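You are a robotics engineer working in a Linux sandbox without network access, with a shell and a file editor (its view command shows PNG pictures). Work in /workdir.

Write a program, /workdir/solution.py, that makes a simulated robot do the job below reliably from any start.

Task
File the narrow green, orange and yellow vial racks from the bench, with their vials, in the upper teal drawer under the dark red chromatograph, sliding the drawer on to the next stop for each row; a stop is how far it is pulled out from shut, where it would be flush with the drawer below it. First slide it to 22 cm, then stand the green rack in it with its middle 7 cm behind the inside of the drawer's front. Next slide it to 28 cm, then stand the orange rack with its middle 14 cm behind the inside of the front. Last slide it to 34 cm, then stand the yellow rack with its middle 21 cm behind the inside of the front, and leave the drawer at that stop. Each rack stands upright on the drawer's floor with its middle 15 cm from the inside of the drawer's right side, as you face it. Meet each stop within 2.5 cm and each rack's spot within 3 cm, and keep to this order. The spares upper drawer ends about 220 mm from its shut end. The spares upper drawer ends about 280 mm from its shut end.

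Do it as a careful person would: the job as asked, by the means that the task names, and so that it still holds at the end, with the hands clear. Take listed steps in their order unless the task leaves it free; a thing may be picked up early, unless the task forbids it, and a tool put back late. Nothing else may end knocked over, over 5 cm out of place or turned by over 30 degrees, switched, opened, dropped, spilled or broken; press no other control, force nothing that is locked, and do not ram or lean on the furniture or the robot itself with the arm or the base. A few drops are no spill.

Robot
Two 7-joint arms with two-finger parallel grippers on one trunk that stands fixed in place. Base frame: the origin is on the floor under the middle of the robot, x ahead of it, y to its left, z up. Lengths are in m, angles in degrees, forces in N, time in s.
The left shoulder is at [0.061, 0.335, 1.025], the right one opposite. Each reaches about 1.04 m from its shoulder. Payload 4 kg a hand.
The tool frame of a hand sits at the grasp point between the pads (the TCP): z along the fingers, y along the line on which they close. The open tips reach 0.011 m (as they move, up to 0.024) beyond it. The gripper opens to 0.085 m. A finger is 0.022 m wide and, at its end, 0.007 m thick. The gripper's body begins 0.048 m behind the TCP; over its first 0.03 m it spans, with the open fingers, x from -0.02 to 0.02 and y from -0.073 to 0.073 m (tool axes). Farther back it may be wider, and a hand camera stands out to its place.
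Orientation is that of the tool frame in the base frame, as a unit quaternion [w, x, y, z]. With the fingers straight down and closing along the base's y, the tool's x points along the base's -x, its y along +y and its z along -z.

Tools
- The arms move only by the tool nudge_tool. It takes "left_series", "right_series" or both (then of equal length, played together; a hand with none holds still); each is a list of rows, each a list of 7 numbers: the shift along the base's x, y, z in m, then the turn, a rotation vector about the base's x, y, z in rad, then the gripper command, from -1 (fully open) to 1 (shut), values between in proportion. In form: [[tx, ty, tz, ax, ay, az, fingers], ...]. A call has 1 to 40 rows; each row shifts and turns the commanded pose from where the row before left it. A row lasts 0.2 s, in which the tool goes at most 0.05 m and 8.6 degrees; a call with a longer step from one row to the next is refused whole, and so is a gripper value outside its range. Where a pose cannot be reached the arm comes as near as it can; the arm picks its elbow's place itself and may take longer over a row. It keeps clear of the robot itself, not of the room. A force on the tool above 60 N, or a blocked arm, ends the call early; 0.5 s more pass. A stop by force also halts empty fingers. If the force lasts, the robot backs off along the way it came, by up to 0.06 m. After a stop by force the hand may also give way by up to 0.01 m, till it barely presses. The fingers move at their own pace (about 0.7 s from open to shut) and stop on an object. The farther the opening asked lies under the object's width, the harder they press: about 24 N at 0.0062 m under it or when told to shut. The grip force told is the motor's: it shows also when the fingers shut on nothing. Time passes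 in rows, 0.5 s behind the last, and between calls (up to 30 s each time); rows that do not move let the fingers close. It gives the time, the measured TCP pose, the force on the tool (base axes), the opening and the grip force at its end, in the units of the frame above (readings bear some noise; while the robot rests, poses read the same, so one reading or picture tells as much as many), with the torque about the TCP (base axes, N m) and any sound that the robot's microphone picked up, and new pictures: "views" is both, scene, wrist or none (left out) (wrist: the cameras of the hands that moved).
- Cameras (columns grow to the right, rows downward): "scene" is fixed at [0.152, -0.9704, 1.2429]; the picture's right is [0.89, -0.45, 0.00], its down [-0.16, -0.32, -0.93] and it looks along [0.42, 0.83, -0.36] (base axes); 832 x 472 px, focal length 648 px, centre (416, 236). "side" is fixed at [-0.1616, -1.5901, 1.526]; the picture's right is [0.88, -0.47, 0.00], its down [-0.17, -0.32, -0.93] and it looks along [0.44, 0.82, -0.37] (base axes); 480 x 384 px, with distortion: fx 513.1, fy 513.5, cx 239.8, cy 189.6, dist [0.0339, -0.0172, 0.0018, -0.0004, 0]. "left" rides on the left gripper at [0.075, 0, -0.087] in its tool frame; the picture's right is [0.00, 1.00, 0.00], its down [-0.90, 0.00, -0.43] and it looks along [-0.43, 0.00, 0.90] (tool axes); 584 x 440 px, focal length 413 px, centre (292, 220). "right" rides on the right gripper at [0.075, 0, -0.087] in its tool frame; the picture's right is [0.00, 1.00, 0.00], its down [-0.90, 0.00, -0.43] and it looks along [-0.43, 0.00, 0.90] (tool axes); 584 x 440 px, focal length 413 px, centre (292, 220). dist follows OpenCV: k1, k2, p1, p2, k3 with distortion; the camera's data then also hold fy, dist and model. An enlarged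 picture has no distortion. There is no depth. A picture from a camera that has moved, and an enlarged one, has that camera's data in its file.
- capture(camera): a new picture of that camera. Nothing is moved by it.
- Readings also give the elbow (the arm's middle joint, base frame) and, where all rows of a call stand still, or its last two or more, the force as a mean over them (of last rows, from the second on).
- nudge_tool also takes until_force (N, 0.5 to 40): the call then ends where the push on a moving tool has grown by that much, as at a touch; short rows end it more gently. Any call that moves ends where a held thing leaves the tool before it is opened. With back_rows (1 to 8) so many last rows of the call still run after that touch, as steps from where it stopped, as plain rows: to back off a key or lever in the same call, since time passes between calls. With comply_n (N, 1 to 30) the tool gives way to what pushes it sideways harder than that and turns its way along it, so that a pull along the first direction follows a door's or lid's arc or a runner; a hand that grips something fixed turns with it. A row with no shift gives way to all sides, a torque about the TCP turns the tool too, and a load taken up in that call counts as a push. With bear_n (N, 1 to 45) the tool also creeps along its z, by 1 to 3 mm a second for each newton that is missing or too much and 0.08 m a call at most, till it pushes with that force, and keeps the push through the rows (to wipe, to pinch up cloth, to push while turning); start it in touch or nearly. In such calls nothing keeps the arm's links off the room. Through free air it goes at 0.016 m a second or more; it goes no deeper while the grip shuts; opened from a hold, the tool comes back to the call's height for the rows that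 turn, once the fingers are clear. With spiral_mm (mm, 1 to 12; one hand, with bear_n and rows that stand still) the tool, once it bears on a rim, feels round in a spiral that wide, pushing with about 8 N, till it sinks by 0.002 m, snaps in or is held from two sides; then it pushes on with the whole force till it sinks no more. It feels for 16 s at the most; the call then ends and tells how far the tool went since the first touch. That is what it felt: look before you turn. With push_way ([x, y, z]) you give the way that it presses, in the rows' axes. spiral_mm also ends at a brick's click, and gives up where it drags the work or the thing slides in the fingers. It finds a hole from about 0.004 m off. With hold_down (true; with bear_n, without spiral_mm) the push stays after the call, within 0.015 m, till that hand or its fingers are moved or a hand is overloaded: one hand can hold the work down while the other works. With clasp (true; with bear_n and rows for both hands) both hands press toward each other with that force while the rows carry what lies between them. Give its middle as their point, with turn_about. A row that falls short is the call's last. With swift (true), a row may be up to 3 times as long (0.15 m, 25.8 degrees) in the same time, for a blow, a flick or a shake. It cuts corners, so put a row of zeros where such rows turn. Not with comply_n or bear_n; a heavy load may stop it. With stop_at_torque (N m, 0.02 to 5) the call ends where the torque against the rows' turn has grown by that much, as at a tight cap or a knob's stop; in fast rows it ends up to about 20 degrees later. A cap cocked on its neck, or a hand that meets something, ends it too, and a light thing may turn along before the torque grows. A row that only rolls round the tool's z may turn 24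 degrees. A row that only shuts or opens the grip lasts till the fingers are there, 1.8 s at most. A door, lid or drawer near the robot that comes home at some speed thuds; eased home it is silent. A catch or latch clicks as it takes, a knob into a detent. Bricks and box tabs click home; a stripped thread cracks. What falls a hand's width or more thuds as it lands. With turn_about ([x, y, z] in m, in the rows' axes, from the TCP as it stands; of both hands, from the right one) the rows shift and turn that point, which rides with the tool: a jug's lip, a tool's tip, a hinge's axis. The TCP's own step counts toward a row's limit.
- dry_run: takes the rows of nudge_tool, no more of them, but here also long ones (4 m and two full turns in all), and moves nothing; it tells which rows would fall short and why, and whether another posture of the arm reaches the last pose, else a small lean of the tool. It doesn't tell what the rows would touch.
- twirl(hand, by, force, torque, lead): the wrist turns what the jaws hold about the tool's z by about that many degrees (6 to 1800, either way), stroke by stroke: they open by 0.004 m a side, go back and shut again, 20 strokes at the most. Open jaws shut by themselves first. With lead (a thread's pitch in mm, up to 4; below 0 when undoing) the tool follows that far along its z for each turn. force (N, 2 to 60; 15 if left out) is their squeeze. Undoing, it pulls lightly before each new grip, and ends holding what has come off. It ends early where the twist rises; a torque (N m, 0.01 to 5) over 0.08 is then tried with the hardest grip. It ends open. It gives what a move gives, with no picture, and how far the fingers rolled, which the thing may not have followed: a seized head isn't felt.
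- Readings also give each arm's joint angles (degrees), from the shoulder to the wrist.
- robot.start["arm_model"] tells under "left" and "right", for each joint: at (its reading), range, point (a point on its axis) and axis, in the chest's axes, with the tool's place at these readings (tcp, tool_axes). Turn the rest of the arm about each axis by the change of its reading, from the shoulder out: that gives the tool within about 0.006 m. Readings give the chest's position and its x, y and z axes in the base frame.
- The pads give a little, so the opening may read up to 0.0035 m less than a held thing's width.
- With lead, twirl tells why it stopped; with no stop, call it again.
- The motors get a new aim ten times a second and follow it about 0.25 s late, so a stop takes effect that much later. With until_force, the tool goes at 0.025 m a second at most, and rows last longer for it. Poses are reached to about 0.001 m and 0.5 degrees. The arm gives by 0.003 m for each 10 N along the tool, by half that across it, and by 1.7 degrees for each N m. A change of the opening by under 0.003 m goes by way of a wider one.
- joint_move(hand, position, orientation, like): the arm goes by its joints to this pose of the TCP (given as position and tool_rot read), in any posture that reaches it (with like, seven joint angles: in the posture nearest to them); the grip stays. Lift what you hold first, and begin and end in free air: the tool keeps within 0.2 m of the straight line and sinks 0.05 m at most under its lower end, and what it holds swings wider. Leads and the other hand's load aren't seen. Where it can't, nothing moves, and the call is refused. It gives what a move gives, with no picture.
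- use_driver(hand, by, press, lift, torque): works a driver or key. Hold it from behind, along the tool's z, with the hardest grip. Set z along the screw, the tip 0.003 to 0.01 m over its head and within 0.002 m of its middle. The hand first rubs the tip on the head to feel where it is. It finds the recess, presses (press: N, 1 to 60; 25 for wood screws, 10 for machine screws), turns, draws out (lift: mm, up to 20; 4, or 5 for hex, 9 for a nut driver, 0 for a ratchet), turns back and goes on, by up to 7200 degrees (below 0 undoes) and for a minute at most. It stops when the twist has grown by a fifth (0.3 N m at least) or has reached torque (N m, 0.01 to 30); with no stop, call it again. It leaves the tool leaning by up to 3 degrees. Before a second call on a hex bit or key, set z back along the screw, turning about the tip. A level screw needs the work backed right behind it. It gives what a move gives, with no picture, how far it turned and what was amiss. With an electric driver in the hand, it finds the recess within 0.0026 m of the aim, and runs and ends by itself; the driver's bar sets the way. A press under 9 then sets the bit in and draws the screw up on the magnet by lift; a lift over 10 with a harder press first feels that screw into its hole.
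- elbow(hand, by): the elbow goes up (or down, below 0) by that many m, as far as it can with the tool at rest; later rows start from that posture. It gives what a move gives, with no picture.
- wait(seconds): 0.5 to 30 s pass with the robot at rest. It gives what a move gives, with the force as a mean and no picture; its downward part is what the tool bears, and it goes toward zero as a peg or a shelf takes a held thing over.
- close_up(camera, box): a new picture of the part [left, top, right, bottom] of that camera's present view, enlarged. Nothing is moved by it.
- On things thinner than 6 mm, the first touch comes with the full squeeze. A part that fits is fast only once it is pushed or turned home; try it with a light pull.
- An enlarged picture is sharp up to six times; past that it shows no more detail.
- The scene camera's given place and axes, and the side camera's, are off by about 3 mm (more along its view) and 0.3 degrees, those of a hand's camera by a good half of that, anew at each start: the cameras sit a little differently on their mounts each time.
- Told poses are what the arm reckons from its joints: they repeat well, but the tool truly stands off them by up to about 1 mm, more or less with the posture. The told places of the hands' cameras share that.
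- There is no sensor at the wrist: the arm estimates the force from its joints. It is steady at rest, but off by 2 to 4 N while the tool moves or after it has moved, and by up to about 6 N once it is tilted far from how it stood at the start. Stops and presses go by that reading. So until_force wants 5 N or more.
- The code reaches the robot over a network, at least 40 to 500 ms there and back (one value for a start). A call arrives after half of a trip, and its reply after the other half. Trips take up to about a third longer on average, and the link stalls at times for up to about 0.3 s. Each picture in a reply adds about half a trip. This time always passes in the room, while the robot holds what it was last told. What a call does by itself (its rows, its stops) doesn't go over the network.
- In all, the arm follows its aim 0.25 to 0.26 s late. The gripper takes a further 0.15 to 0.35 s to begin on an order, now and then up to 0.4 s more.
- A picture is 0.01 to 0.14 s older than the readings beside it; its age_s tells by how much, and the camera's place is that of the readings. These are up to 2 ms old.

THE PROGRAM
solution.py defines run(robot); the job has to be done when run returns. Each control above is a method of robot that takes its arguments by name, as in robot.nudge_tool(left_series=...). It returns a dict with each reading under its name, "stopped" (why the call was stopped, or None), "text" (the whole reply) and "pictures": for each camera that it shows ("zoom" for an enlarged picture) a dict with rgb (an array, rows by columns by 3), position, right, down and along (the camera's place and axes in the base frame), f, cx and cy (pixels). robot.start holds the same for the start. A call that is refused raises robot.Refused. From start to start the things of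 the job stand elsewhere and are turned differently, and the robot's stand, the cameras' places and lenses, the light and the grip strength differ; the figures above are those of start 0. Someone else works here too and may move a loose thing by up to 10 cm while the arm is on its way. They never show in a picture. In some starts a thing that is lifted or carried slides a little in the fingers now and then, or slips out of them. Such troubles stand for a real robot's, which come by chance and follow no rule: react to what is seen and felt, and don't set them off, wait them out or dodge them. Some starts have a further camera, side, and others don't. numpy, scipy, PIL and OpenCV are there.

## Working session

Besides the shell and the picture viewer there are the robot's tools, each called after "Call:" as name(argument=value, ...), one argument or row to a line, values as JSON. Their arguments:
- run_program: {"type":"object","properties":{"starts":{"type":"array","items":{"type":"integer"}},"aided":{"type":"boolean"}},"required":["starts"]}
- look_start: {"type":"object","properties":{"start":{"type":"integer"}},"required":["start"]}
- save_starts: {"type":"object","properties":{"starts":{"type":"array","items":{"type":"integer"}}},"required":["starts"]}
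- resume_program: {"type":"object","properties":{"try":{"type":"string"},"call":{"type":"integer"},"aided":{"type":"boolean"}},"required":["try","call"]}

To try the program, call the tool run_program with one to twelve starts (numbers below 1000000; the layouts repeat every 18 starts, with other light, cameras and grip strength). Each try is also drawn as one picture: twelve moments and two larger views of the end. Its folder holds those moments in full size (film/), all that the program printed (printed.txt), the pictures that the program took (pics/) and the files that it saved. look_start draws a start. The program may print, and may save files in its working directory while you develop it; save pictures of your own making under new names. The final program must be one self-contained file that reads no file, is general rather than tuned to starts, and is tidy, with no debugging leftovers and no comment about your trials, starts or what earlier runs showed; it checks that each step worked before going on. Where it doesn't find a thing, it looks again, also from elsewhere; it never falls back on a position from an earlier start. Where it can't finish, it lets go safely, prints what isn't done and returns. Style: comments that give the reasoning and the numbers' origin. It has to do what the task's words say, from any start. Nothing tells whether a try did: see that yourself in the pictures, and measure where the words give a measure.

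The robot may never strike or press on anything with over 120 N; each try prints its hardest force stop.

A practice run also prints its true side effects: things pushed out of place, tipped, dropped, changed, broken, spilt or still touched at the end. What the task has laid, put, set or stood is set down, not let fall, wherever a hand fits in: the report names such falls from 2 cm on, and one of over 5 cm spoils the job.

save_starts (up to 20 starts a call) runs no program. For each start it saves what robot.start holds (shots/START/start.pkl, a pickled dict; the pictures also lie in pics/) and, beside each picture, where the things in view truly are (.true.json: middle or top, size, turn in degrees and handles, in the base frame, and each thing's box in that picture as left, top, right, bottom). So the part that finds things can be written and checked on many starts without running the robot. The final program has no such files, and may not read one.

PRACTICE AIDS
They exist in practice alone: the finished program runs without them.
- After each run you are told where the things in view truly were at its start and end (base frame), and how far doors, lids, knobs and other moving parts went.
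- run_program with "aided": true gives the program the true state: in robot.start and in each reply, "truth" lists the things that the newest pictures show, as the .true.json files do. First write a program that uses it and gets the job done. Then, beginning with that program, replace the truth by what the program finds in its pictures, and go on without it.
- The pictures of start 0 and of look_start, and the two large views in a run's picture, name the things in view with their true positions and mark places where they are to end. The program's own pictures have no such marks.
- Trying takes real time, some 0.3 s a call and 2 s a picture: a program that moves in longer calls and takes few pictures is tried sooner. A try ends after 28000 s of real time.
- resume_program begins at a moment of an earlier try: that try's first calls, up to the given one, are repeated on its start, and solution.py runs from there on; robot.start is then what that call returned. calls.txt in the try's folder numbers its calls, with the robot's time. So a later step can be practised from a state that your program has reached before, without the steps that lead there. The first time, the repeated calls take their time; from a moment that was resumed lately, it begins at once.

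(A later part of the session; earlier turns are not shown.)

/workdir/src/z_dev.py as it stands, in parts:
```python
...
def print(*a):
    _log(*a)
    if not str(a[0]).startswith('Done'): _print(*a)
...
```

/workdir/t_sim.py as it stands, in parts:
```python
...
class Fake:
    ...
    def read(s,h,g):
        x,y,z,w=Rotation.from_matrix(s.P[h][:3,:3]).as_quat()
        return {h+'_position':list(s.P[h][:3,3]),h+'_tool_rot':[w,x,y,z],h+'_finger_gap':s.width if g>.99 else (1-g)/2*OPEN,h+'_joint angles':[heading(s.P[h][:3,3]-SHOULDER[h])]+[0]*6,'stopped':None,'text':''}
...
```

Call:
run_program(
  starts=[111,112,113,114,115,116,117,118,119,120,121,122],
)

```text
start 111: the program ran to its end; ended at 295 s after 152 calls; force stops 0; side effects: none; picture: runs/015_start111/film.png
truly, at the start (base frame, m): spares upper drawer middle [0.81, 0.289, 0.734], slid to 0.08 (shut 0.0, open 0.36); vial rack middle [0.775, 0.162, 0.885], turned 0.0 degrees; vial rack middle [0.78, 0.01, 0.885], turned -90.0 degrees; vial rack middle [0.78, -0.13, 0.885], turned -90.0 degrees; flame chromatograph oven door middle [0.747, 0.543, 1.106], turned to 0.0 degrees (shut 0.0, open 105.0); flame chromatograph start key middle [0.727, 0.291, 1.217], slid to -0.0 (shut 0.0, open 0.002); flame chromatograph stop key middle [0.727, 0.247, 1.217], slid to -0.0 (shut 0.0, open 0.002); autosampler vial middle [0.769, -0.012, 0.896], turned -180.0 degrees; autosampler vial middle [0.769, -0.034, 0.896], turned -180.0 degrees; autosampler vial middle [0.769, -0.086, 0.896], turned -180.0 degrees; autosampler vial middle [0.791, 0.01, 0.896], turned -180.0 degrees; autosampler vial middle [0.791, -0.086, 0.896], turned -180.0 degrees; autosampler vial middle [0.769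, -0.174, 0.896], turned -180.0 degrees; autosampler vial middle [0.791, -0.13, 0.896], turned -180.0 degrees
truly, at the end (base frame, m): spares upper drawer middle [0.554, 0.289, 0.734], slid to 0.3364 (shut 0.0, open 0.36); vial rack middle [0.47, 0.095, 0.718], turned 90.0 degrees; spares upper drawer top [0.624, 0.289, 0.708], turned -90.0 degrees; vial rack middle [0.54, 0.096, 0.718], turned 90.0 degrees; vial rack middle [0.611, 0.096, 0.718], turned -89.0 degrees; flame chromatograph oven door middle [0.747, 0.543, 1.106], turned to 0.0 degrees (shut 0.0, open 105.0)
truly, parts that move: spares upper drawer slides from 0 (shut) to 360 (open) mm: 80 at the start, 80 to 336.5 on the way, 336.4 at the end; flame chromatograph oven door turns from 0 (shut) to 105 (open) degrees: 0 at the start, 0 to 0 on the way, 0 at the end; flame chromatograph start key slides from 0 (shut) to 2 (open) mm: -0 at the start, -0 to -0 on the way, -0 at the end; flame chromatograph stop key slides from 0 (shut) to 2 (open) mm: -0 at the start, -0 to -0 on the way, -0 at the end; flame chromatograph power switch turns from 0 (shut) to 20 (open) degrees: 20 at the start, 20 to 20 on the way, 20 at the end; flame chromatograph flame key slides from 0 (shut) to 2 (open) mm: -0 at the start, -0 to -0 on the way, -0 at the end; flame chromatograph cool key slides from 0 (shut) to 2 (open) mm: -0 at the start, -0 to -0 on the way, -0 at the end; documents upper drawer key turns from 0 (shut) to 90 (open) degrees: -0 at the start, -0 to -0 on the way, -0 at the end
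The drawer stands 8.1 cm out.
Done: find the drawer.
Done: slide the drawer to 22 cm.
Done: file the green rack.
Done: slide the drawer to 28 cm.
Done: file the orange rack.
Done: slide the drawer to 34 cm.
Done: file the yellow rack.
Done: check it all once more.
Done: take the hands clear.
Done: keep every vial in its rack.

start 112: the program ran to its end; ended at 256 s after 150 calls; force stops 0; side effects: none; picture: runs/015_start112/film.png
truly, at the start (base frame, m): spares upper drawer middle [0.81, 0.089, 0.734], slid to 0.08 (shut 0.0, open 0.36); vial rack middle [0.774, -0.059, 0.885], turned 0.0 degrees; spares upper drawer top [0.88, 0.089, 0.708], turned -90.0 degrees; vial rack middle [0.78, -0.19, 0.885], turned -90.0 degrees; vial rack middle [0.78, -0.33, 0.885], turned -90.0 degrees; flame chromatograph oven door middle [0.747, 0.343, 1.106], turned to 0.0 degrees (shut 0.0, open 105.0); flame chromatograph power switch middle [0.725, 0.069, 0.944], turned to 20.0 degrees (shut 0.0, open 20.0); autosampler vial middle [0.769, -0.212, 0.896], turned -180.0 degrees; autosampler vial middle [0.769, -0.234, 0.896], turned -180.0 degrees; autosampler vial middle [0.769, -0.286, 0.896], turned -180.0 degrees; autosampler vial middle [0.752, -0.07, 0.896], turned -90.0 degrees; autosampler vial middle [0.791, -0.19, 0.896], turned -180.0 degrees; autosampler vial middle [0.791, -0.286, 0.896], turned -180.0 degrees; autosampler vial middle [0.774, -0.07, 0.896], turned -90.0 degrees; autosampler vial middle [0.791, -0.33, 0.896], turned -180.0 degrees; autosampler vial middle [0.769, -0.374, 0.896], turned -180.0 degrees
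truly, at the end (base frame, m): spares upper drawer middle [0.552, 0.089, 0.734], slid to 0.3377 (shut 0.0, open 0.36); vial rack middle [0.465, -0.108, 0.718], turned 89.0 degrees; spares upper drawer top [0.622, 0.089, 0.708], turned -90.0 degrees; vial rack middle [0.536, -0.11, 0.718], turned -90.0 degrees; vial rack middle [0.605, -0.106, 0.718], turned -90.0 degrees
truly, parts that move: spares upper drawer slides from 0 (shut) to 360 (open) mm: 80 at the start, 80 to 337.7 on the way, 337.7 at the end; flame chromatograph oven door turns from 0 (shut) to 105 (open) degrees: 0 at the start, 0 to 0 on the way, 0 at the end; flame chromatograph power switch turns from 0 (shut) to 20 (open) degrees: 20 at the start, 20 to 20 on the way, 20 at the end; flame chromatograph flame key slides from 0 (shut) to 2 (open) mm: -0 at the start, -0 to -0 on the way, -0 at the end; flame chromatograph start key slides from 0 (shut) to 2 (open) mm: -0 at the start, -0 to -0 on the way, -0 at the end; flame chromatograph cool key slides from 0 (shut) to 2 (open) mm: -0 at the start, -0 to -0 on the way, -0 at the end; flame chromatograph stop key slides from 0 (shut) to 2 (open) mm: -0 at the start, -0 to -0 on the way, -0 at the end; documents upper drawer key turns from 0 (shut) to 90 (open) degrees: -0 at the start, -0 to -0 on the way, -0 at the end
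The drawer stands 8.0 cm out.
Done: find the drawer.
Done: slide the drawer to 22 cm.
Done: file the green rack.
Done: slide the drawer to 28 cm.
Done: file the orange rack.
Done: slide the drawer to 34 cm.
Done: file the yellow rack.
Done: check it all once more.
Done: take the hands clear.
Done: keep every vial in its rack.

start 113: the program ran to its end; ended at 251 s after 147 calls; force stops 0; side effects: none; picture: runs/015_start113/film.png
truly, at the start (base frame, m): spares upper drawer middle [0.76, -0.061, 0.734], slid to 0.08 (shut 0.0, open 0.36); vial rack middle [0.722, -0.199, 0.885], turned 0.0 degrees; spares upper drawer top [0.83, -0.061, 0.708], turned -90.0 degrees; vial rack middle [0.73, -0.34, 0.885], turned -90.0 degrees; vial rack middle [0.73, -0.48, 0.885], turned -90.0 degrees; autosampler vial middle [0.719, -0.436, 0.896], turned -180.0 degrees; autosampler vial middle [0.719, -0.524, 0.896], turned -180.0 degrees; autosampler vial middle [0.719, -0.384, 0.896], turned -180.0 degrees; autosampler vial middle [0.741, -0.48, 0.896], turned -180.0 degrees; autosampler vial middle [0.741, -0.436, 0.896], turned -180.0 degrees; autosampler vial middle [0.741, -0.502, 0.896], turned -180.0 degrees; autosampler vial middle [0.719, -0.362, 0.896], turned -180.0 degrees; autosampler vial middle [0.741, -0.34, 0.896], turned -180.0 degrees; flame chromatograph power switch middle [0.675, -0.081, 0.944], turned to 20.0 degrees (shut 0.0, open 20.0); flame chromatograph oven door middle [0.697, 0.193, 1.106], turned to 0.0 degrees (shut 0.0, open 105.0); autosampler vial middle [0.7, -0.21, 0.896], turned -90.0 degrees
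truly, at the end (base frame, m): spares upper drawer middle [0.498, -0.061, 0.734], slid to 0.3419 (shut 0.0, open 0.36); vial rack middle [0.413, -0.261, 0.718], turned 90.0 degrees; spares upper drawer top [0.568, -0.061, 0.708], turned -90.0 degrees; vial rack middle [0.484, -0.26, 0.718], turned -90.0 degrees; vial rack middle [0.553, -0.26, 0.718], turned -90.0 degrees
truly, parts that move: spares upper drawer slides from 0 (shut) to 360 (open) mm: 80 at the start, 80 to 341.9 on the way, 341.9 at the end; flame chromatograph power switch turns from 0 (shut) to 20 (open) degrees: 20 at the start, 20 to 20 on the way, 20 at the end; flame chromatograph oven door turns from 0 (shut) to 105 (open) degrees: 0 at the start, 0 to 0 on the way, 0 at the end
The drawer stands 7.8 cm out.
Done: find the drawer.
Done: slide the drawer to 22 cm.
Done: file the green rack.
Done: slide the drawer to 28 cm.
Done: file the orange rack.
Done: slide the drawer to 34 cm.
Done: file the yellow rack.
Done: check it all once more.
Done: take the hands clear.
Done: keep every vial in its rack.

start 114: the program ran to its end; ended at 246 s after 149 calls; force stops 0; side effects: none; picture: runs/015_start114/film.png
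truly, at the start (base frame, m): spares upper drawer middle [0.76, -0.061, 0.734], slid to 0.08 (shut 0.0, open 0.36); vial rack middle [0.718, -0.177, 0.885], turned 0.0 degrees; vial rack middle [0.73, -0.34, 0.885], turned -90.0 degrees; vial rack middle [0.73, -0.48, 0.885], turned -90.0 degrees; autosampler vial middle [0.719, -0.524, 0.896], turned -180.0 degrees; autosampler vial middle [0.719, -0.436, 0.896], turned -180.0 degrees; autosampler vial middle [0.719, -0.384, 0.896], turned -180.0 degrees; autosampler vial middle [0.719, -0.362, 0.896], turned -180.0 degrees; flame chromatograph oven door middle [0.697, 0.193, 1.106], turned to 0.0 degrees (shut 0.0, open 105.0); autosampler vial middle [0.741, -0.34, 0.896], turned -180.0 degrees; flame chromatograph power switch middle [0.675, -0.081, 0.944], turned to 20.0 degrees (shut 0.0, open 20.0); autosampler vial middle [0.696, -0.188, 0.896], turned -90.0 degrees; mouse mat middle [0.912, -0.665, 0.876], turned -90.0 degrees; documents upper drawer key middle [0.644, -0.845, 0.806], turned to -0.0 degrees (shut 0.0, open 90.0); computer mouse middle [0.94, -0.71, 0.897], turned -65.0 degrees
truly, at the end (base frame, m): spares upper drawer middle [0.505, -0.061, 0.734], slid to 0.3351 (shut 0.0, open 0.36); vial rack middle [0.424, -0.258, 0.718], turned 90.0 degrees; spares upper drawer top [0.575, -0.061, 0.708], turned -90.0 degrees; vial rack middle [0.495, -0.251, 0.718], turned -90.0 degrees; vial rack middle [0.57, -0.251, 0.718], turned -90.0 degrees
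truly, parts that move: spares upper drawer slides from 0 (shut) to 360 (open) mm: 80 at the start, 80 to 335.1 on the way, 335.1 at the end; flame chromatograph oven door turns from 0 (shut) to 105 (open) degrees: 0 at the start, 0 to 0 on the way, 0 at the end; flame chromatograph power switch turns from 0 (shut) to 20 (open) degrees: 20 at the start, 20 to 20 on the way, 20 at the end; documents upper drawer key turns from 0 (shut) to 90 (open) degrees: -0 at the start, -0 to -0 on the way, -0 at the end; spares lower drawer slides from 0 (shut) to 360 (open) mm: 0 at the start, 0 to 0 on the way, 0 at the end; spares right door turns from 0 (shut) to 100 (open) degrees: 5 at the start, 5 to 5 on the way, 5 at the end
The drawer stands 8.3 cm out.
Done: find the drawer.
Done: slide the drawer to 22 cm.
Done: file the green rack.
Done: slide the drawer to 28 cm.
Done: file the orange rack.
Done: slide the drawer to 34 cm.
Done: file the yellow rack.
Done: check it all once more.
Done: take the hands clear.
Done: keep every vial in its rack.

start 115: the program ran to its end; ended at 249 s after 151 calls; force stops 0; side effects: none; picture: runs/015_start115/film.png
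truly, at the start (base frame, m): spares upper drawer middle [0.81, 0.089, 0.734], slid to 0.08 (shut 0.0, open 0.36); vial rack middle [0.748, -0.044, 0.885], turned 0.0 degrees; vial rack middle [0.78, -0.19, 0.885], turned -90.0 degrees; vial rack middle [0.78, -0.33, 0.885], turned -90.0 degrees; autosampler vial middle [0.769, -0.286, 0.896], turned 180.0 degrees; autosampler vial middle [0.769, -0.234, 0.896], turned 180.0 degrees; autosampler vial middle [0.769, -0.374, 0.896], turned 180.0 degrees; autosampler vial middle [0.769, -0.212, 0.896], turned 180.0 degrees; autosampler vial middle [0.791, -0.286, 0.896], turned 180.0 degrees; autosampler vial middle [0.791, -0.33, 0.896], turned 180.0 degrees; flame chromatograph flame key middle [0.727, 0.091, 1.187], slid to -0.0 (shut 0.0, open 0.002); autosampler vial middle [0.791, -0.352, 0.896], turned 180.0 degrees; flame chromatograph start key middle [0.727, 0.091, 1.217], slid to -0.0 (shut 0.0, open 0.002); flame chromatograph cool key middle [0.727, 0.047, 1.187], slid to -0.0 (shut 0.0, open 0.002); flame chromatograph stop key middle [0.727, 0.047, 1.217], slid to -0.0 (shut 0.0, open 0.002); autosampler vial middle [0.791, -0.19, 0.896], turned 180.0 degrees
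truly, at the end (base frame, m): spares upper drawer middle [0.552, 0.089, 0.734], slid to 0.3376 (shut 0.0, open 0.36); vial rack middle [0.467, -0.105, 0.718], turned 90.0 degrees; spares upper drawer top [0.622, 0.089, 0.708], turned -90.0 degrees; vial rack middle [0.538, -0.107, 0.718], turned -90.0 degrees; vial rack middle [0.606, -0.107, 0.718], turned -90.0 degrees
truly, parts that move: spares upper drawer slides from 0 (shut) to 360 (open) mm: 80 at the start, 80 to 337.6 on the way, 337.6 at the end; flame chromatograph flame key slides from 0 (shut) to 2 (open) mm: -0 at the start, -0 to -0 on the way, -0 at the end; flame chromatograph start key slides from 0 (shut) to 2 (open) mm: -0 at the start, -0 to -0 on the way, -0 at the end; flame chromatograph cool key slides from 0 (shut) to 2 (open) mm: -0 at the start, -0 to -0 on the way, -0 at the end; flame chromatograph stop key slides from 0 (shut) to 2 (open) mm: -0 at the start, -0 to -0 on the way, -0 at the end; flame chromatograph power switch turns from 0 (shut) to 20 (open) degrees: 20 at the start, 20 to 20 on the way, 20 at the end; flame chromatograph oven door turns from 0 (shut) to 105 (open) degrees: 0 at the start, 0 to 0 on the way, 0 at the end; documents upper drawer key turns from 0 (shut) to 90 (open) degrees: -0 at the start, -0 to -0 on the way, -0 at the end
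The drawer stands 8.2 cm out.
Done: find the drawer.
Done: slide the drawer to 22 cm.
Done: file the green rack.
Done: slide the drawer to 28 cm.
Done: file the orange rack.
Done: slide the drawer to 34 cm.
Done: file the yellow rack.
Done: check it all once more.
Done: take the hands clear.
Done: keep every vial in its rack.

start 116: the program ran to its end; ended at 333 s after 187 calls; force stops 0; side effects: none; picture: runs/015_start116/film.png
truly, at the start (base frame, m): spares upper drawer middle [0.91, 0.089, 0.734], slid to 0.08 (shut 0.0, open 0.36); vial rack middle [0.872, -0.043, 0.885], turned 0.0 degrees; vial rack middle [0.88, -0.19, 0.885], turned -90.0 degrees; vial rack middle [0.88, -0.33, 0.885], turned -90.0 degrees
truly, at the end (base frame, m): spares upper drawer middle [0.65, 0.089, 0.734], slid to 0.34 (shut 0.0, open 0.36); vial rack middle [0.567, -0.105, 0.718], turned 90.0 degrees; spares upper drawer top [0.72, 0.089, 0.708], turned -90.0 degrees; vial rack middle [0.636, -0.102, 0.718], turned -90.0 degrees; vial rack middle [0.707, -0.104, 0.718], turned 91.0 degrees
truly, parts that move: spares upper drawer slides from 0 (shut) to 360 (open) mm: 80 at the start, 80 to 340 on the way, 340 at the end; flame chromatograph power switch turns from 0 (shut) to 20 (open) degrees: 20 at the start, 20 to 20 on the way, 20 at the end; flame chromatograph oven door turns from 0 (shut) to 105 (open) degrees: 0 at the start, 0 to 0 on the way, 0 at the end; flame chromatograph flame key slides from 0 (shut) to 2 (open) mm: -0 at the start, -0 to -0 on the way, -0 at the end; flame chromatograph cool key slides from 0 (shut) to 2 (open) mm: -0 at the start, -0 to -0 on the way, -0 at the end; flame chromatograph start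 key slides from 0 (shut) to 2 (open) mm: -0 at the start, -0 to -0 on the way, -0 at the end; flame chromatograph stop key slides from 0 (shut) to 2 (open) mm: -0 at the start, -0 to -0 on the way, -0 at the end
The drawer stands 8.2 cm out.
Done: find the drawer.
Done: slide the drawer to 22 cm.
Done: file the green rack.
Done: slide the drawer to 28 cm.
Done: file the orange rack.
Done: slide the drawer to 34 cm.
Done: file the yellow rack.
Done: check it all once more.
Done: take the hands clear.
Done: keep every vial in its rack.

start 117: the program ran to its end; ended at 250 s after 145 calls; force stops 0; side effects: none; picture: runs/015_start117/film.png
truly, at the start (base frame, m): spares upper drawer middle [0.71, -0.111, 0.734], slid to 0.08 (shut 0.0, open 0.36); vial rack middle [0.684, -0.279, 0.885], turned 0.0 degrees; vial rack middle [0.68, -0.39, 0.885], turned -90.0 degrees; vial rack middle [0.68, -0.53, 0.885], turned -90.0 degrees; flame chromatograph flame key middle [0.627, -0.109, 1.187], slid to -0.0 (shut 0.0, open 0.002); flame chromatograph start key middle [0.627, -0.109, 1.217], slid to -0.0 (shut 0.0, open 0.002); flame chromatograph cool key middle [0.627, -0.153, 1.187], slid to -0.0 (shut 0.0, open 0.002); flame chromatograph stop key middle [0.627, -0.153, 1.217], slid to -0.0 (shut 0.0, open 0.002); flame chromatograph power switch middle [0.625, -0.131, 0.944], turned to 20.0 degrees (shut 0.0, open 20.0); flame chromatograph oven door middle [0.647, 0.143, 1.106], turned to 0.0 degrees (shut 0.0, open 105.0); autosampler vial middle [0.669, -0.486, 0.896], turned -180.0 degrees; autosampler vial middle [0.669, -0.434, 0.896], turned -180.0 degrees; autosampler vial middle [0.669, -0.574, 0.896], turned -180.0 degrees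; autosampler vial middle [0.669, -0.412, 0.896], turned -180.0 degrees; autosampler vial middle [0.691, -0.486, 0.896], turned -180.0 degrees; autosampler vial middle [0.691, -0.53, 0.896], turned -180.0 degrees
truly, at the end (base frame, m): spares upper drawer middle [0.45, -0.111, 0.734], slid to 0.3401 (shut 0.0, open 0.36); vial rack middle [0.368, -0.307, 0.718], turned 90.0 degrees; spares upper drawer top [0.52, -0.111, 0.708], turned -90.0 degrees; vial rack middle [0.44, -0.303, 0.718], turned -90.0 degrees; vial rack middle [0.512, -0.302, 0.718], turned -90.0 degrees
truly, parts that move: spares upper drawer slides from 0 (shut) to 360 (open) mm: 80 at the start, 80 to 340.1 on the way, 340.1 at the end; flame chromatograph flame key slides from 0 (shut) to 2 (open) mm: -0 at the start, -0 to -0 on the way, -0 at the end; flame chromatograph start key slides from 0 (shut) to 2 (open) mm: -0 at the start, -0 to -0 on the way, -0 at the end; flame chromatograph cool key slides from 0 (shut) to 2 (open) mm: -0 at the start, -0 to -0 on the way, -0 at the end; flame chromatograph stop key slides from 0 (shut) to 2 (open) mm: -0 at the start, -0 to -0 on the way, -0 at the end; flame chromatograph power switch turns from 0 (shut) to 20 (open) degrees: 20 at the start, 20 to 20 on the way, 20 at the end; flame chromatograph oven door turns from 0 (shut) to 105 (open) degrees: 0 at the start, 0 to 0 on the way, 0 at the end
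The drawer stands 7.9 cm out.
Done: find the drawer.
Done: slide the drawer to 22 cm.
Done: file the green rack.
Done: slide the drawer to 28 cm.
Done: file the orange rack.
Done: slide the drawer to 34 cm.
Done: file the yellow rack.
Done: check it all once more.
Done: take the hands clear.
Done: keep every vial in its rack.

start 118: the program ran to its end; ended at 249 s after 141 calls; force stops 0; side effects: none; picture: runs/015_start118/film.png
truly, at the start (base frame, m): spares upper drawer middle [0.76, 0.139, 0.734], slid to 0.08 (shut 0.0, open 0.36); vial rack middle [0.707, -0.001, 0.885], turned 0.0 degrees; vial rack middle [0.73, -0.14, 0.885], turned -90.0 degrees; vial rack middle [0.73, -0.28, 0.885], turned -90.0 degrees; flame chromatograph flame key middle [0.677, 0.141, 1.187], slid to -0.0 (shut 0.0, open 0.002); flame chromatograph cool key middle [0.677, 0.097, 1.187], slid to -0.0 (shut 0.0, open 0.002); flame chromatograph start key middle [0.677, 0.141, 1.217], slid to -0.0 (shut 0.0, open 0.002); flame chromatograph stop key middle [0.677, 0.097, 1.217], slid to -0.0 (shut 0.0, open 0.002); autosampler vial middle [0.719, -0.162, 0.896], turned 180.0 degrees; autosampler vial middle [0.719, -0.184, 0.896], turned 180.0 degrees; autosampler vial middle [0.685, -0.012, 0.896], turned -90.0 degrees; autosampler vial middle [0.719, -0.236, 0.896], turned 180.0 degrees; autosampler vial middle [0.741, -0.14, 0.896], turned 180.0 degrees; autosampler vial middle [0.707, -0.012, 0.896], turned -90.0 degrees; autosampler vial middle [0.741, -0.236, 0.896], turned 180.0 degrees; autosampler vial middle [0.719, -0.324, 0.896], turned 180.0 degrees
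truly, at the end (base frame, m): spares upper drawer middle [0.5, 0.139, 0.734], slid to 0.3398 (shut 0.0, open 0.36); vial rack middle [0.414, -0.054, 0.718], turned -90.0 degrees; spares upper drawer top [0.57, 0.139, 0.708], turned -90.0 degrees; vial rack middle [0.485, -0.051, 0.718], turned -90.0 degrees; vial rack middle [0.554, -0.05, 0.718], turned -90.0 degrees; flame chromatograph oven door middle [0.697, 0.392, 1.106], turned to 0.0 degrees (shut 0.0, open 105.0); documents upper drawer key middle [0.644, -0.645, 0.806], turned to -0.0 degrees (shut 0.0, open 90.0)
truly, parts that move: spares upper drawer slides from 0 (shut) to 360 (open) mm: 80 at the start, 80 to 339.8 on the way, 339.8 at the end; flame chromatograph flame key slides from 0 (shut) to 2 (open) mm: -0 at the start, -0 to -0 on the way, -0 at the end; flame chromatograph cool key slides from 0 (shut) to 2 (open) mm: -0 at the start, -0 to -0 on the way, -0 at the end; flame chromatograph start key slides from 0 (shut) to 2 (open) mm: -0 at the start, -0 to -0 on the way, -0 at the end; flame chromatograph stop key slides from 0 (shut) to 2 (open) mm: -0 at the start, -0 to -0 on the way, -0 at the end; flame chromatograph power switch turns from 0 (shut) to 20 (open) degrees: 20 at the start, 20 to 20 on the way, 20 at the end; flame chromatograph oven door turns from 0 (shut) to 105 (open) degrees: 0 at the start, 0 to 0 on the way, 0 at the end; documents upper drawer key turns from 0 (shut) to 90 (open) degrees: -0 at the start, -0 to -0 on the way, -0 at the end
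The drawer stands 8.2 cm out.
Done: find the drawer.
Done: slide the drawer to 22 cm.
Done: file the green rack.
Done: slide the drawer to 28 cm.
Done: file the orange rack.
Done: slide the drawer to 34 cm.
Done: file the yellow rack.
Done: check it all once more.
Done: take the hands clear.
Done: keep every vial in its rack.

start 119: the program ran to its end; ended at 219 s after 138 calls; force stops 0; side effects: none; picture: runs/015_start119/film.png
truly, at the start (base frame, m): spares upper drawer middle [0.71, 0.489, 0.734], slid to 0.08 (shut 0.0, open 0.36); vial rack middle [0.669, 0.313, 0.885], turned 0.0 degrees; vial rack middle [0.68, 0.21, 0.885], turned -90.0 degrees; vial rack middle [0.68, 0.07, 0.885], turned -90.0 degrees; flame chromatograph flame key middle [0.627, 0.491, 1.187], slid to -0.0 (shut 0.0, open 0.002); flame chromatograph cool key middle [0.627, 0.447, 1.187], slid to -0.0 (shut 0.0, open 0.002); flame chromatograph start key middle [0.627, 0.491, 1.217], slid to -0.0 (shut 0.0, open 0.002); flame chromatograph stop key middle [0.627, 0.447, 1.217], slid to -0.0 (shut 0.0, open 0.002); flame chromatograph power switch middle [0.625, 0.469, 0.944], turned to 20.0 degrees (shut 0.0, open 20.0); flame chromatograph oven door middle [0.647, 0.742, 1.106], turned to 0.0 degrees (shut 0.0, open 105.0); autosampler vial middle [0.669, 0.026, 0.896], turned 180.0 degrees; autosampler vial middle [0.647, 0.302, 0.896], turned -90.0 degrees; autosampler vial middle [0.669, 0.114, 0.896], turned 180.0 degrees; autosampler vial middle [0.691, 0.048, 0.896], turned 180.0 degrees; autosampler vial middle [0.691, 0.07, 0.896], turned 180.0 degrees; autosampler vial middle [0.669, 0.302, 0.896], turned -90.0 degrees
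truly, at the end (base frame, m): spares upper drawer middle [0.452, 0.489, 0.734], slid to 0.3386 (shut 0.0, open 0.36); vial rack middle [0.366, 0.292, 0.718], turned -90.0 degrees; spares upper drawer top [0.522, 0.489, 0.708], turned -90.0 degrees; vial rack middle [0.438, 0.294, 0.718], turned -90.0 degrees; vial rack middle [0.508, 0.293, 0.718], turned -90.0 degrees; flame chromatograph flame key middle [0.627, 0.491, 1.187], slid to -0.0 (shut 0.0, open 0.002); flame chromatograph start key middle [0.627, 0.491, 1.217], slid to -0.0 (shut 0.0, open 0.002); flame chromatograph oven door middle [0.647, 0.742, 1.106], turned to 0.0 degrees (shut 0.0, open 105.0); flame chromatograph cool key middle [0.627, 0.447, 1.187], slid to -0.0 (shut 0.0, open 0.002); flame chromatograph stop key middle [0.627, 0.447, 1.217], slid to -0.0 (shut 0.0, open 0.002); flame chromatograph power switch middle [0.625, 0.469, 0.944], turned to 20.0 degrees (shut 0.0, open 20.0); computer mouse middle [0.725, -0.69, 0.894], turned -80.0 degrees
truly, parts that move: spares upper drawer slides from 0 (shut) to 360 (open) mm: 80 at the start, 80 to 338.6 on the way, 338.6 at the end; flame chromatograph flame key slides from 0 (shut) to 2 (open) mm: -0 at the start, -0 to -0 on the way, -0 at the end; flame chromatograph cool key slides from 0 (shut) to 2 (open) mm: -0 at the start, -0 to -0 on the way, -0 at the end; flame chromatograph start key slides from 0 (shut) to 2 (open) mm: -0 at the start, -0 to -0 on the way, -0 at the end; flame chromatograph stop key slides from 0 (shut) to 2 (open) mm: -0 at the start, -0 to -0 on the way, -0 at the end; flame chromatograph power switch turns from 0 (shut) to 20 (open) degrees: 20 at the start, 20 to 20 on the way, 20 at the end; flame chromatograph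 oven door turns from 0 (shut) to 105 (open) degrees: 0 at the start, 0 to 0 on the way, 0 at the end; documents upper drawer key turns from 0 (shut) to 90 (open) degrees: -0 at the start, -0 to -0 on the way, -0 at the end
The drawer stands 8.3 cm out.
Done: find the drawer.
Done: slide the drawer to 22 cm.
Done: file the green rack.
Done: slide the drawer to 28 cm.
Done: file the orange rack.
Done: slide the drawer to 34 cm.
Done: file the yellow rack.
Done: check it all once more.
Done: take the hands clear.
Done: keep every vial in its rack.

start 120: the program ran to its end; ended at 288 s after 154 calls; force stops 0; side effects: none; picture: runs/015_start120/film.png
truly, at the start (base frame, m): spares upper drawer middle [0.81, 0.289, 0.734], slid to 0.08 (shut 0.0, open 0.36); vial rack middle [0.778, 0.12, 0.885], turned 0.0 degrees; spares upper drawer top [0.88, 0.289, 0.708], turned -90.0 degrees; vial rack middle [0.78, 0.01, 0.885], turned -90.0 degrees; vial rack middle [0.78, -0.13, 0.885], turned -90.0 degrees; flame chromatograph oven door middle [0.747, 0.542, 1.106], turned to 0.0 degrees (shut 0.0, open 105.0); autosampler vial middle [0.769, -0.012, 0.896], turned 180.0 degrees; autosampler vial middle [0.769, -0.034, 0.896], turned 180.0 degrees; autosampler vial middle [0.769, -0.086, 0.896], turned 180.0 degrees; autosampler vial middle [0.756, 0.109, 0.896], turned -90.0 degrees; autosampler vial middle [0.791, 0.01, 0.896], turned 180.0 degrees; autosampler vial middle [0.791, -0.086, 0.896], turned 180.0 degrees; autosampler vial middle [0.778, 0.109, 0.896], turned -90.0 degrees; autosampler vial middle [0.769, -0.174, 0.896], turned 180.0 degrees; autosampler vial middle [0.791, -0.13, 0.896], turned 180.0 degrees; autosampler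 vial middle [0.791, -0.152, 0.896], turned 180.0 degrees
truly, at the end (base frame, m): spares upper drawer middle [0.549, 0.289, 0.734], slid to 0.3406 (shut 0.0, open 0.36); vial rack middle [0.464, 0.093, 0.718], turned -90.0 degrees; vial rack middle [0.535, 0.099, 0.718], turned -91.0 degrees; vial rack middle [0.604, 0.1, 0.718], turned -90.0 degrees; flame chromatograph oven door middle [0.747, 0.542, 1.106], turned to 0.0 degrees (shut 0.0, open 105.0)
truly, parts that move: spares upper drawer slides from 0 (shut) to 360 (open) mm: 80 at the start, 80 to 340.6 on the way, 340.6 at the end; flame chromatograph oven door turns from 0 (shut) to 105 (open) degrees: 0 at the start, 0 to 0 on the way, 0 at the end; flame chromatograph flame key slides from 0 (shut) to 2 (open) mm: -0 at the start, -0 to -0 on the way, -0 at the end; flame chromatograph start key slides from 0 (shut) to 2 (open) mm: -0 at the start, -0 to -0 on the way, -0 at the end; flame chromatograph cool key slides from 0 (shut) to 2 (open) mm: -0 at the start, -0 to -0 on the way, -0 at the end; flame chromatograph stop key slides from 0 (shut) to 2 (open) mm: -0 at the start, -0 to -0 on the way, -0 at the end; documents upper drawer key turns from 0 (shut) to 90 (open) degrees: -0 at the start, -0 to -0 on the way, -0 at the end; flame chromatograph power switch turns from 0 (shut) to 20 (open) degrees: 20 at the start, 20 to 20 on the way, 20 at the end
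The drawer stands 7.9 cm out.
Done: find the drawer.
Done: slide the drawer to 22 cm.
Done: file the green rack.
Done: slide the drawer to 28 cm.
Setback: the right hand did not get through: stopped in row 9 (right hand): the held thing left the tool; the commanded pose is now the measured one.
Done: file the orange rack.
Done: slide the drawer to 34 cm.
Done: file the yellow rack.
Done: check it all once more.
Done: take the hands clear.
Done: keep every vial in its rack.

start 121: the program ran to its end; ended at 281 s after 150 calls; force stops 0; side effects: none; picture: runs/015_start121/film.png
truly, at the start (base frame, m): spares upper drawer middle [0.76, -0.061, 0.734], slid to 0.08 (shut 0.0, open 0.36); vial rack middle [0.7, -0.202, 0.885], turned 0.0 degrees; spares upper drawer top [0.83, -0.061, 0.708], turned -90.0 degrees; vial rack middle [0.73, -0.34, 0.885], turned -90.0 degrees; vial rack middle [0.73, -0.48, 0.885], turned -90.0 degrees; autosampler vial middle [0.719, -0.436, 0.896], turned 180.0 degrees; autosampler vial middle [0.719, -0.384, 0.896], turned 180.0 degrees; autosampler vial middle [0.719, -0.362, 0.896], turned 180.0 degrees; autosampler vial middle [0.741, -0.436, 0.896], turned 180.0 degrees; autosampler vial middle [0.719, -0.524, 0.896], turned 180.0 degrees; autosampler vial middle [0.741, -0.48, 0.896], turned 180.0 degrees; autosampler vial middle [0.741, -0.502, 0.896], turned 180.0 degrees; autosampler vial middle [0.741, -0.34, 0.896], turned 180.0 degrees; flame chromatograph oven door middle [0.697, 0.192, 1.106], turned to 0.0 degrees (shut 0.0, open 105.0); autosampler vial middle [0.678, -0.213, 0.896], turned -90.0 degrees; flame chromatograph power switch middle [0.675, -0.081, 0.944], turned to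 20.0 degrees (shut 0.0, open 20.0)
truly, at the end (base frame, m): spares upper drawer middle [0.501, -0.061, 0.734], slid to 0.3393 (shut 0.0, open 0.36); vial rack middle [0.418, -0.256, 0.718], turned 90.0 degrees; spares upper drawer top [0.571, -0.061, 0.708], turned -90.0 degrees; vial rack middle [0.487, -0.257, 0.718], turned -90.0 degrees; vial rack middle [0.557, -0.258, 0.718], turned -90.0 degrees
truly, parts that move: spares upper drawer slides from 0 (shut) to 360 (open) mm: 80 at the start, 80 to 339.3 on the way, 339.3 at the end; flame chromatograph oven door turns from 0 (shut) to 105 (open) degrees: 0 at the start, 0 to 0 on the way, 0 at the end; flame chromatograph power switch turns from 0 (shut) to 20 (open) degrees: 20 at the start, 20 to 20 on the way, 20 at the end
The drawer stands 7.9 cm out.
Done: find the drawer.
Done: slide the drawer to 22 cm.
Done: file the green rack.
Done: slide the drawer to 28 cm.
Done: file the orange rack.
Done: slide the drawer to 34 cm.
Done: file the yellow rack.
Done: check it all once more.
Done: take the hands clear.
Done: keep every vial in its rack.

start 122: the program ran to its end; ended at 260 s after 150 calls; force stops 0; side effects: none; picture: runs/015_start122/film.png
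truly, at the start (base frame, m): spares upper drawer middle [0.81, 0.089, 0.734], slid to 0.08 (shut 0.0, open 0.36); vial rack middle [0.781, -0.033, 0.885], turned 0.0 degrees; spares upper drawer top [0.88, 0.089, 0.708], turned -90.0 degrees; vial rack middle [0.78, -0.19, 0.885], turned -90.0 degrees; vial rack middle [0.78, -0.33, 0.885], turned -90.0 degrees; flame chromatograph oven door middle [0.747, 0.342, 1.106], turned to 0.0 degrees (shut 0.0, open 105.0); autosampler vial middle [0.769, -0.212, 0.896], turned 180.0 degrees; autosampler vial middle [0.769, -0.234, 0.896], turned 180.0 degrees; autosampler vial middle [0.759, -0.044, 0.896], turned -90.0 degrees; autosampler vial middle [0.791, -0.19, 0.896], turned 180.0 degrees; autosampler vial middle [0.769, -0.286, 0.896], turned 180.0 degrees; autosampler vial middle [0.781, -0.044, 0.896], turned -90.0 degrees; autosampler vial middle [0.791, -0.286, 0.896], turned 180.0 degrees; autosampler vial middle [0.791, -0.33, 0.896], turned 180.0 degrees; autosampler vial middle [0.769, -0.374, 0.896], turned 180.0 degrees; flame chromatograph cool key middle [0.727, 0.047, 1.187], slid to -0.0 (shut 0.0, open 0.002)
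truly, at the end (base frame, m): spares upper drawer middle [0.55, 0.089, 0.734], slid to 0.3403 (shut 0.0, open 0.36); vial rack middle [0.466, -0.112, 0.718], turned -90.0 degrees; spares upper drawer top [0.62, 0.089, 0.708], turned -90.0 degrees; vial rack middle [0.533, -0.107, 0.718], turned -90.0 degrees; vial rack middle [0.603, -0.106, 0.718], turned -90.0 degrees
truly, parts that move: spares upper drawer slides from 0 (shut) to 360 (open) mm: 80 at the start, 80 to 340.3 on the way, 340.3 at the end; flame chromatograph oven door turns from 0 (shut) to 105 (open) degrees: 0 at the start, 0 to 0 on the way, 0 at the end; flame chromatograph cool key slides from 0 (shut) to 2 (open) mm: -0 at the start, -0 to -0 on the way, -0 at the end; flame chromatograph flame key slides from 0 (shut) to 2 (open) mm: -0 at the start, -0 to -0 on the way, -0 at the end; flame chromatograph start key slides from 0 (shut) to 2 (open) mm: -0 at the start, -0 to -0 on the way, -0 at the end; flame chromatograph stop key slides from 0 (shut) to 2 (open) mm: -0 at the start, -0 to -0 on the way, -0 at the end; documents upper drawer key turns from 0 (shut) to 90 (open) degrees: -0 at the start, -0 to -0 on the way, -0 at the end; flame chromatograph power switch turns from 0 (shut) to 20 (open) degrees: 20 at the start, 20 to 20 on the way, 20 at the end
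The drawer stands 8.1 cm out.
Done: find the drawer.
Done: slide the drawer to 22 cm.
Done: file the green rack.
Done: slide the drawer to 28 cm.
Done: file the orange rack.
Done: slide the drawer to 34 cm.
Done: file the yellow rack.
Done: check it all once more.
Done: take the hands clear.
Done: keep every vial in its rack.
```

View /workdir/runs/015_start120/film.png

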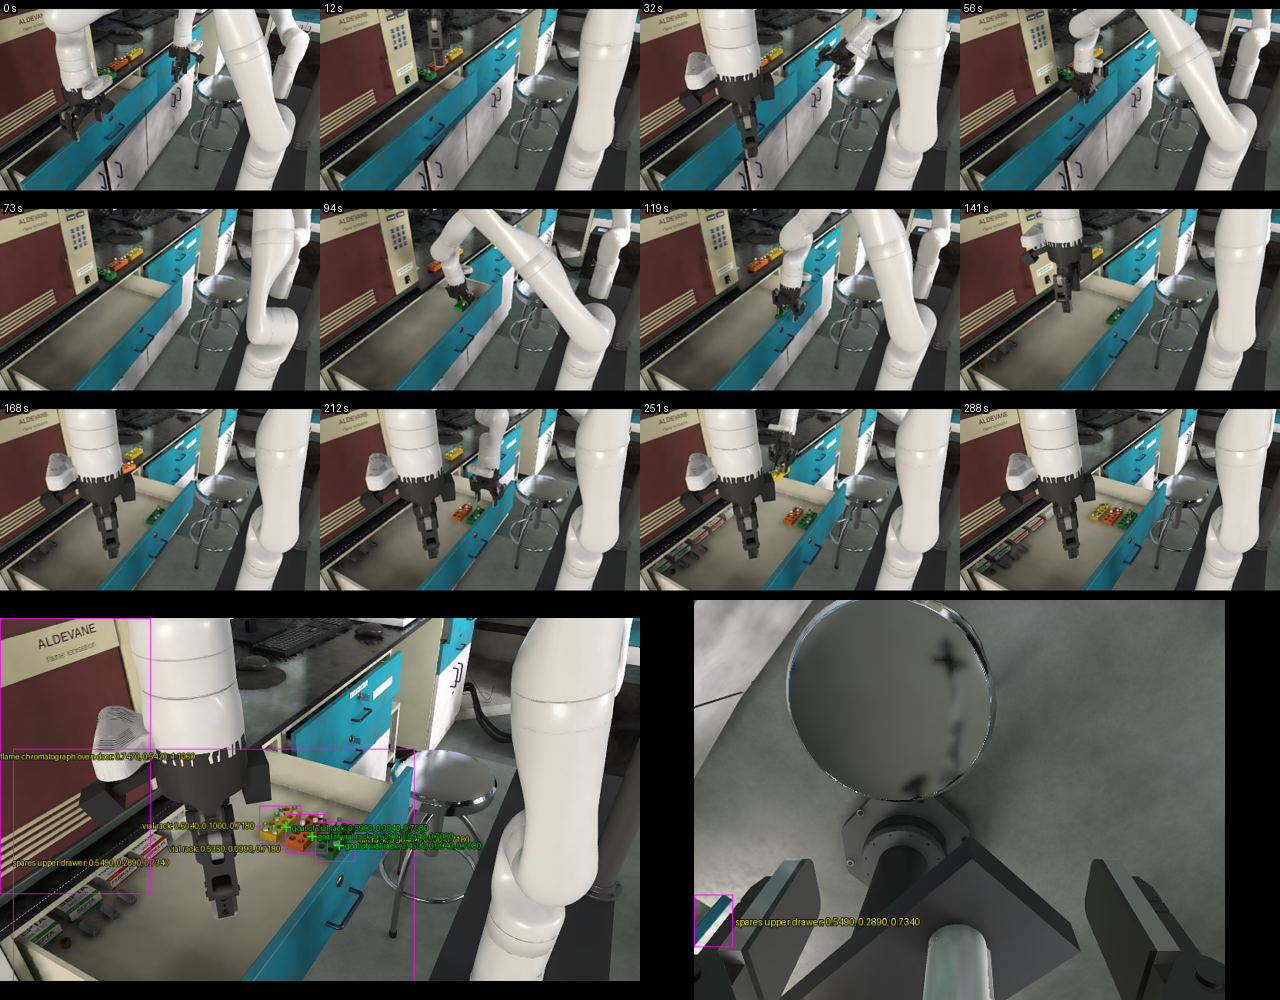

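```bash
cd /workdir && python3 - <<'EOF'
import numpy as np,re,glob
# drawer middle (x,y), stop, then green/orange/yellow (x,y) as reported at the end
R={111:(.554,.289,.3364,.47,.095,.54,.096,.611,.096),112:(.552,.089,.3377,.465,-.108,.536,-.11,.605,-.106),113:(.498,-.061,.3419,.413,-.261,.484,-.26,.553,-.26),
114:(.505,-.061,.3351,.424,-.258,.495,-.251,.57,-.251),115:(.552,.089,.3376,.467,-.105,.538,-.107,.606,-.107),116:(.65,.089,.34,.567,-.105,.636,-.102,.707,-.104),
117:(.45,-.111,.3401,.368,-.307,.44,-.303,.512,-.302),118:(.5,.139,.3398,.414,-.054,.485,-.051,.554,-.05),119:(.452,.489,.3386,.366,.292,.438,.294,.508,.293),
120:(.549,.289,.3406,.464,.093,.535,.099,.604,.1),121:(.501,-.061,.3393,.418,-.256,.487,-.257,.557,-.258),122:(.55,.089,.3403,.466,-.112,.533,-.107,.603,-.106)}
for s,r in R.items():
    e=np.reshape(r[3:],(3,2))-r[:2]-[[-.09,-.195],[-.02,-.195],[.05,-.195]]
    print(s,'stop err mm',round(1000*(r[2]-.34),1),'spot err mm',np.round(1000*np.linalg.norm(e,axis=1)))
# true intermediate stops, from the logged aided runs
for d in sorted(glob.glob('runs/014*')):
    L=open(d+'/log.txt').read()
    print(d[5:],[re.findall(r'PIC \w+ \[([\d.]+)',L.split('Done: file the '+c)[0])[-1] for c in ('green','orange','yellow')],end='; ')
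from PIL import Image
tiles=[]
for s in R:
    f=sorted(glob.glob(f'runs/015_start{s}/pics/*.png'))[-2]; tiles.append(np.array(Image.open(f).convert('RGB').resize((438,330))))
Image.fromarray(np.vstack([np.hstack(tiles[i:i+4]) for i in (0,4,8)])).save('pics/ends.png')
EOF
```

```text
111 stop err mm -3.6 spot err mm [6. 6. 7.]
112 stop err mm -2.3 spot err mm [4. 6. 3.]
113 stop err mm 1.9 spot err mm [7. 7. 6.]
114 stop err mm -4.9 spot err mm [ 9. 11. 16.]
115 stop err mm -2.4 spot err mm [5. 6. 4.]
116 stop err mm 0.0 spot err mm [7. 7. 7.]
117 stop err mm 0.1 spot err mm [ 8. 10. 13.]
118 stop err mm -0.2 spot err mm [4. 7. 7.]
119 stop err mm -1.4 spot err mm [4. 6. 6.]
120 stop err mm 0.6 spot err mm [5. 8. 8.]
121 stop err mm -0.7 spot err mm [7. 6. 6.]
122 stop err mm 0.3 spot err mm [8. 3. 3.]
014_start100 ['0.2139', '0.2739', '0.3316']; 014_start101 ['0.2146', '0.276', '0.3361']; 014_start102 ['0.217', '0.2766', '0.3356']; 014_start103 ['0.2164', '0.2756', '0.3384']; 014_start104 ['0.2165', '0.2772', '0.3361']; 014_start105 ['0.2215', '0.2803', '0.342']; 014_start106 ['0.215', '0.2754', '0.335']; 014_start107 ['0.2188', '0.2787', '0.3387']; 014_start108 ['0.2171', '0.2776', '0.3372']; 014_start109 ['0.2211', '0.2804', '0.3387']; 014_start110 ['0.2182', '0.2773', '0.3387']; 014_start54 ['0.219', '0.2781', '0.3384']; 
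```

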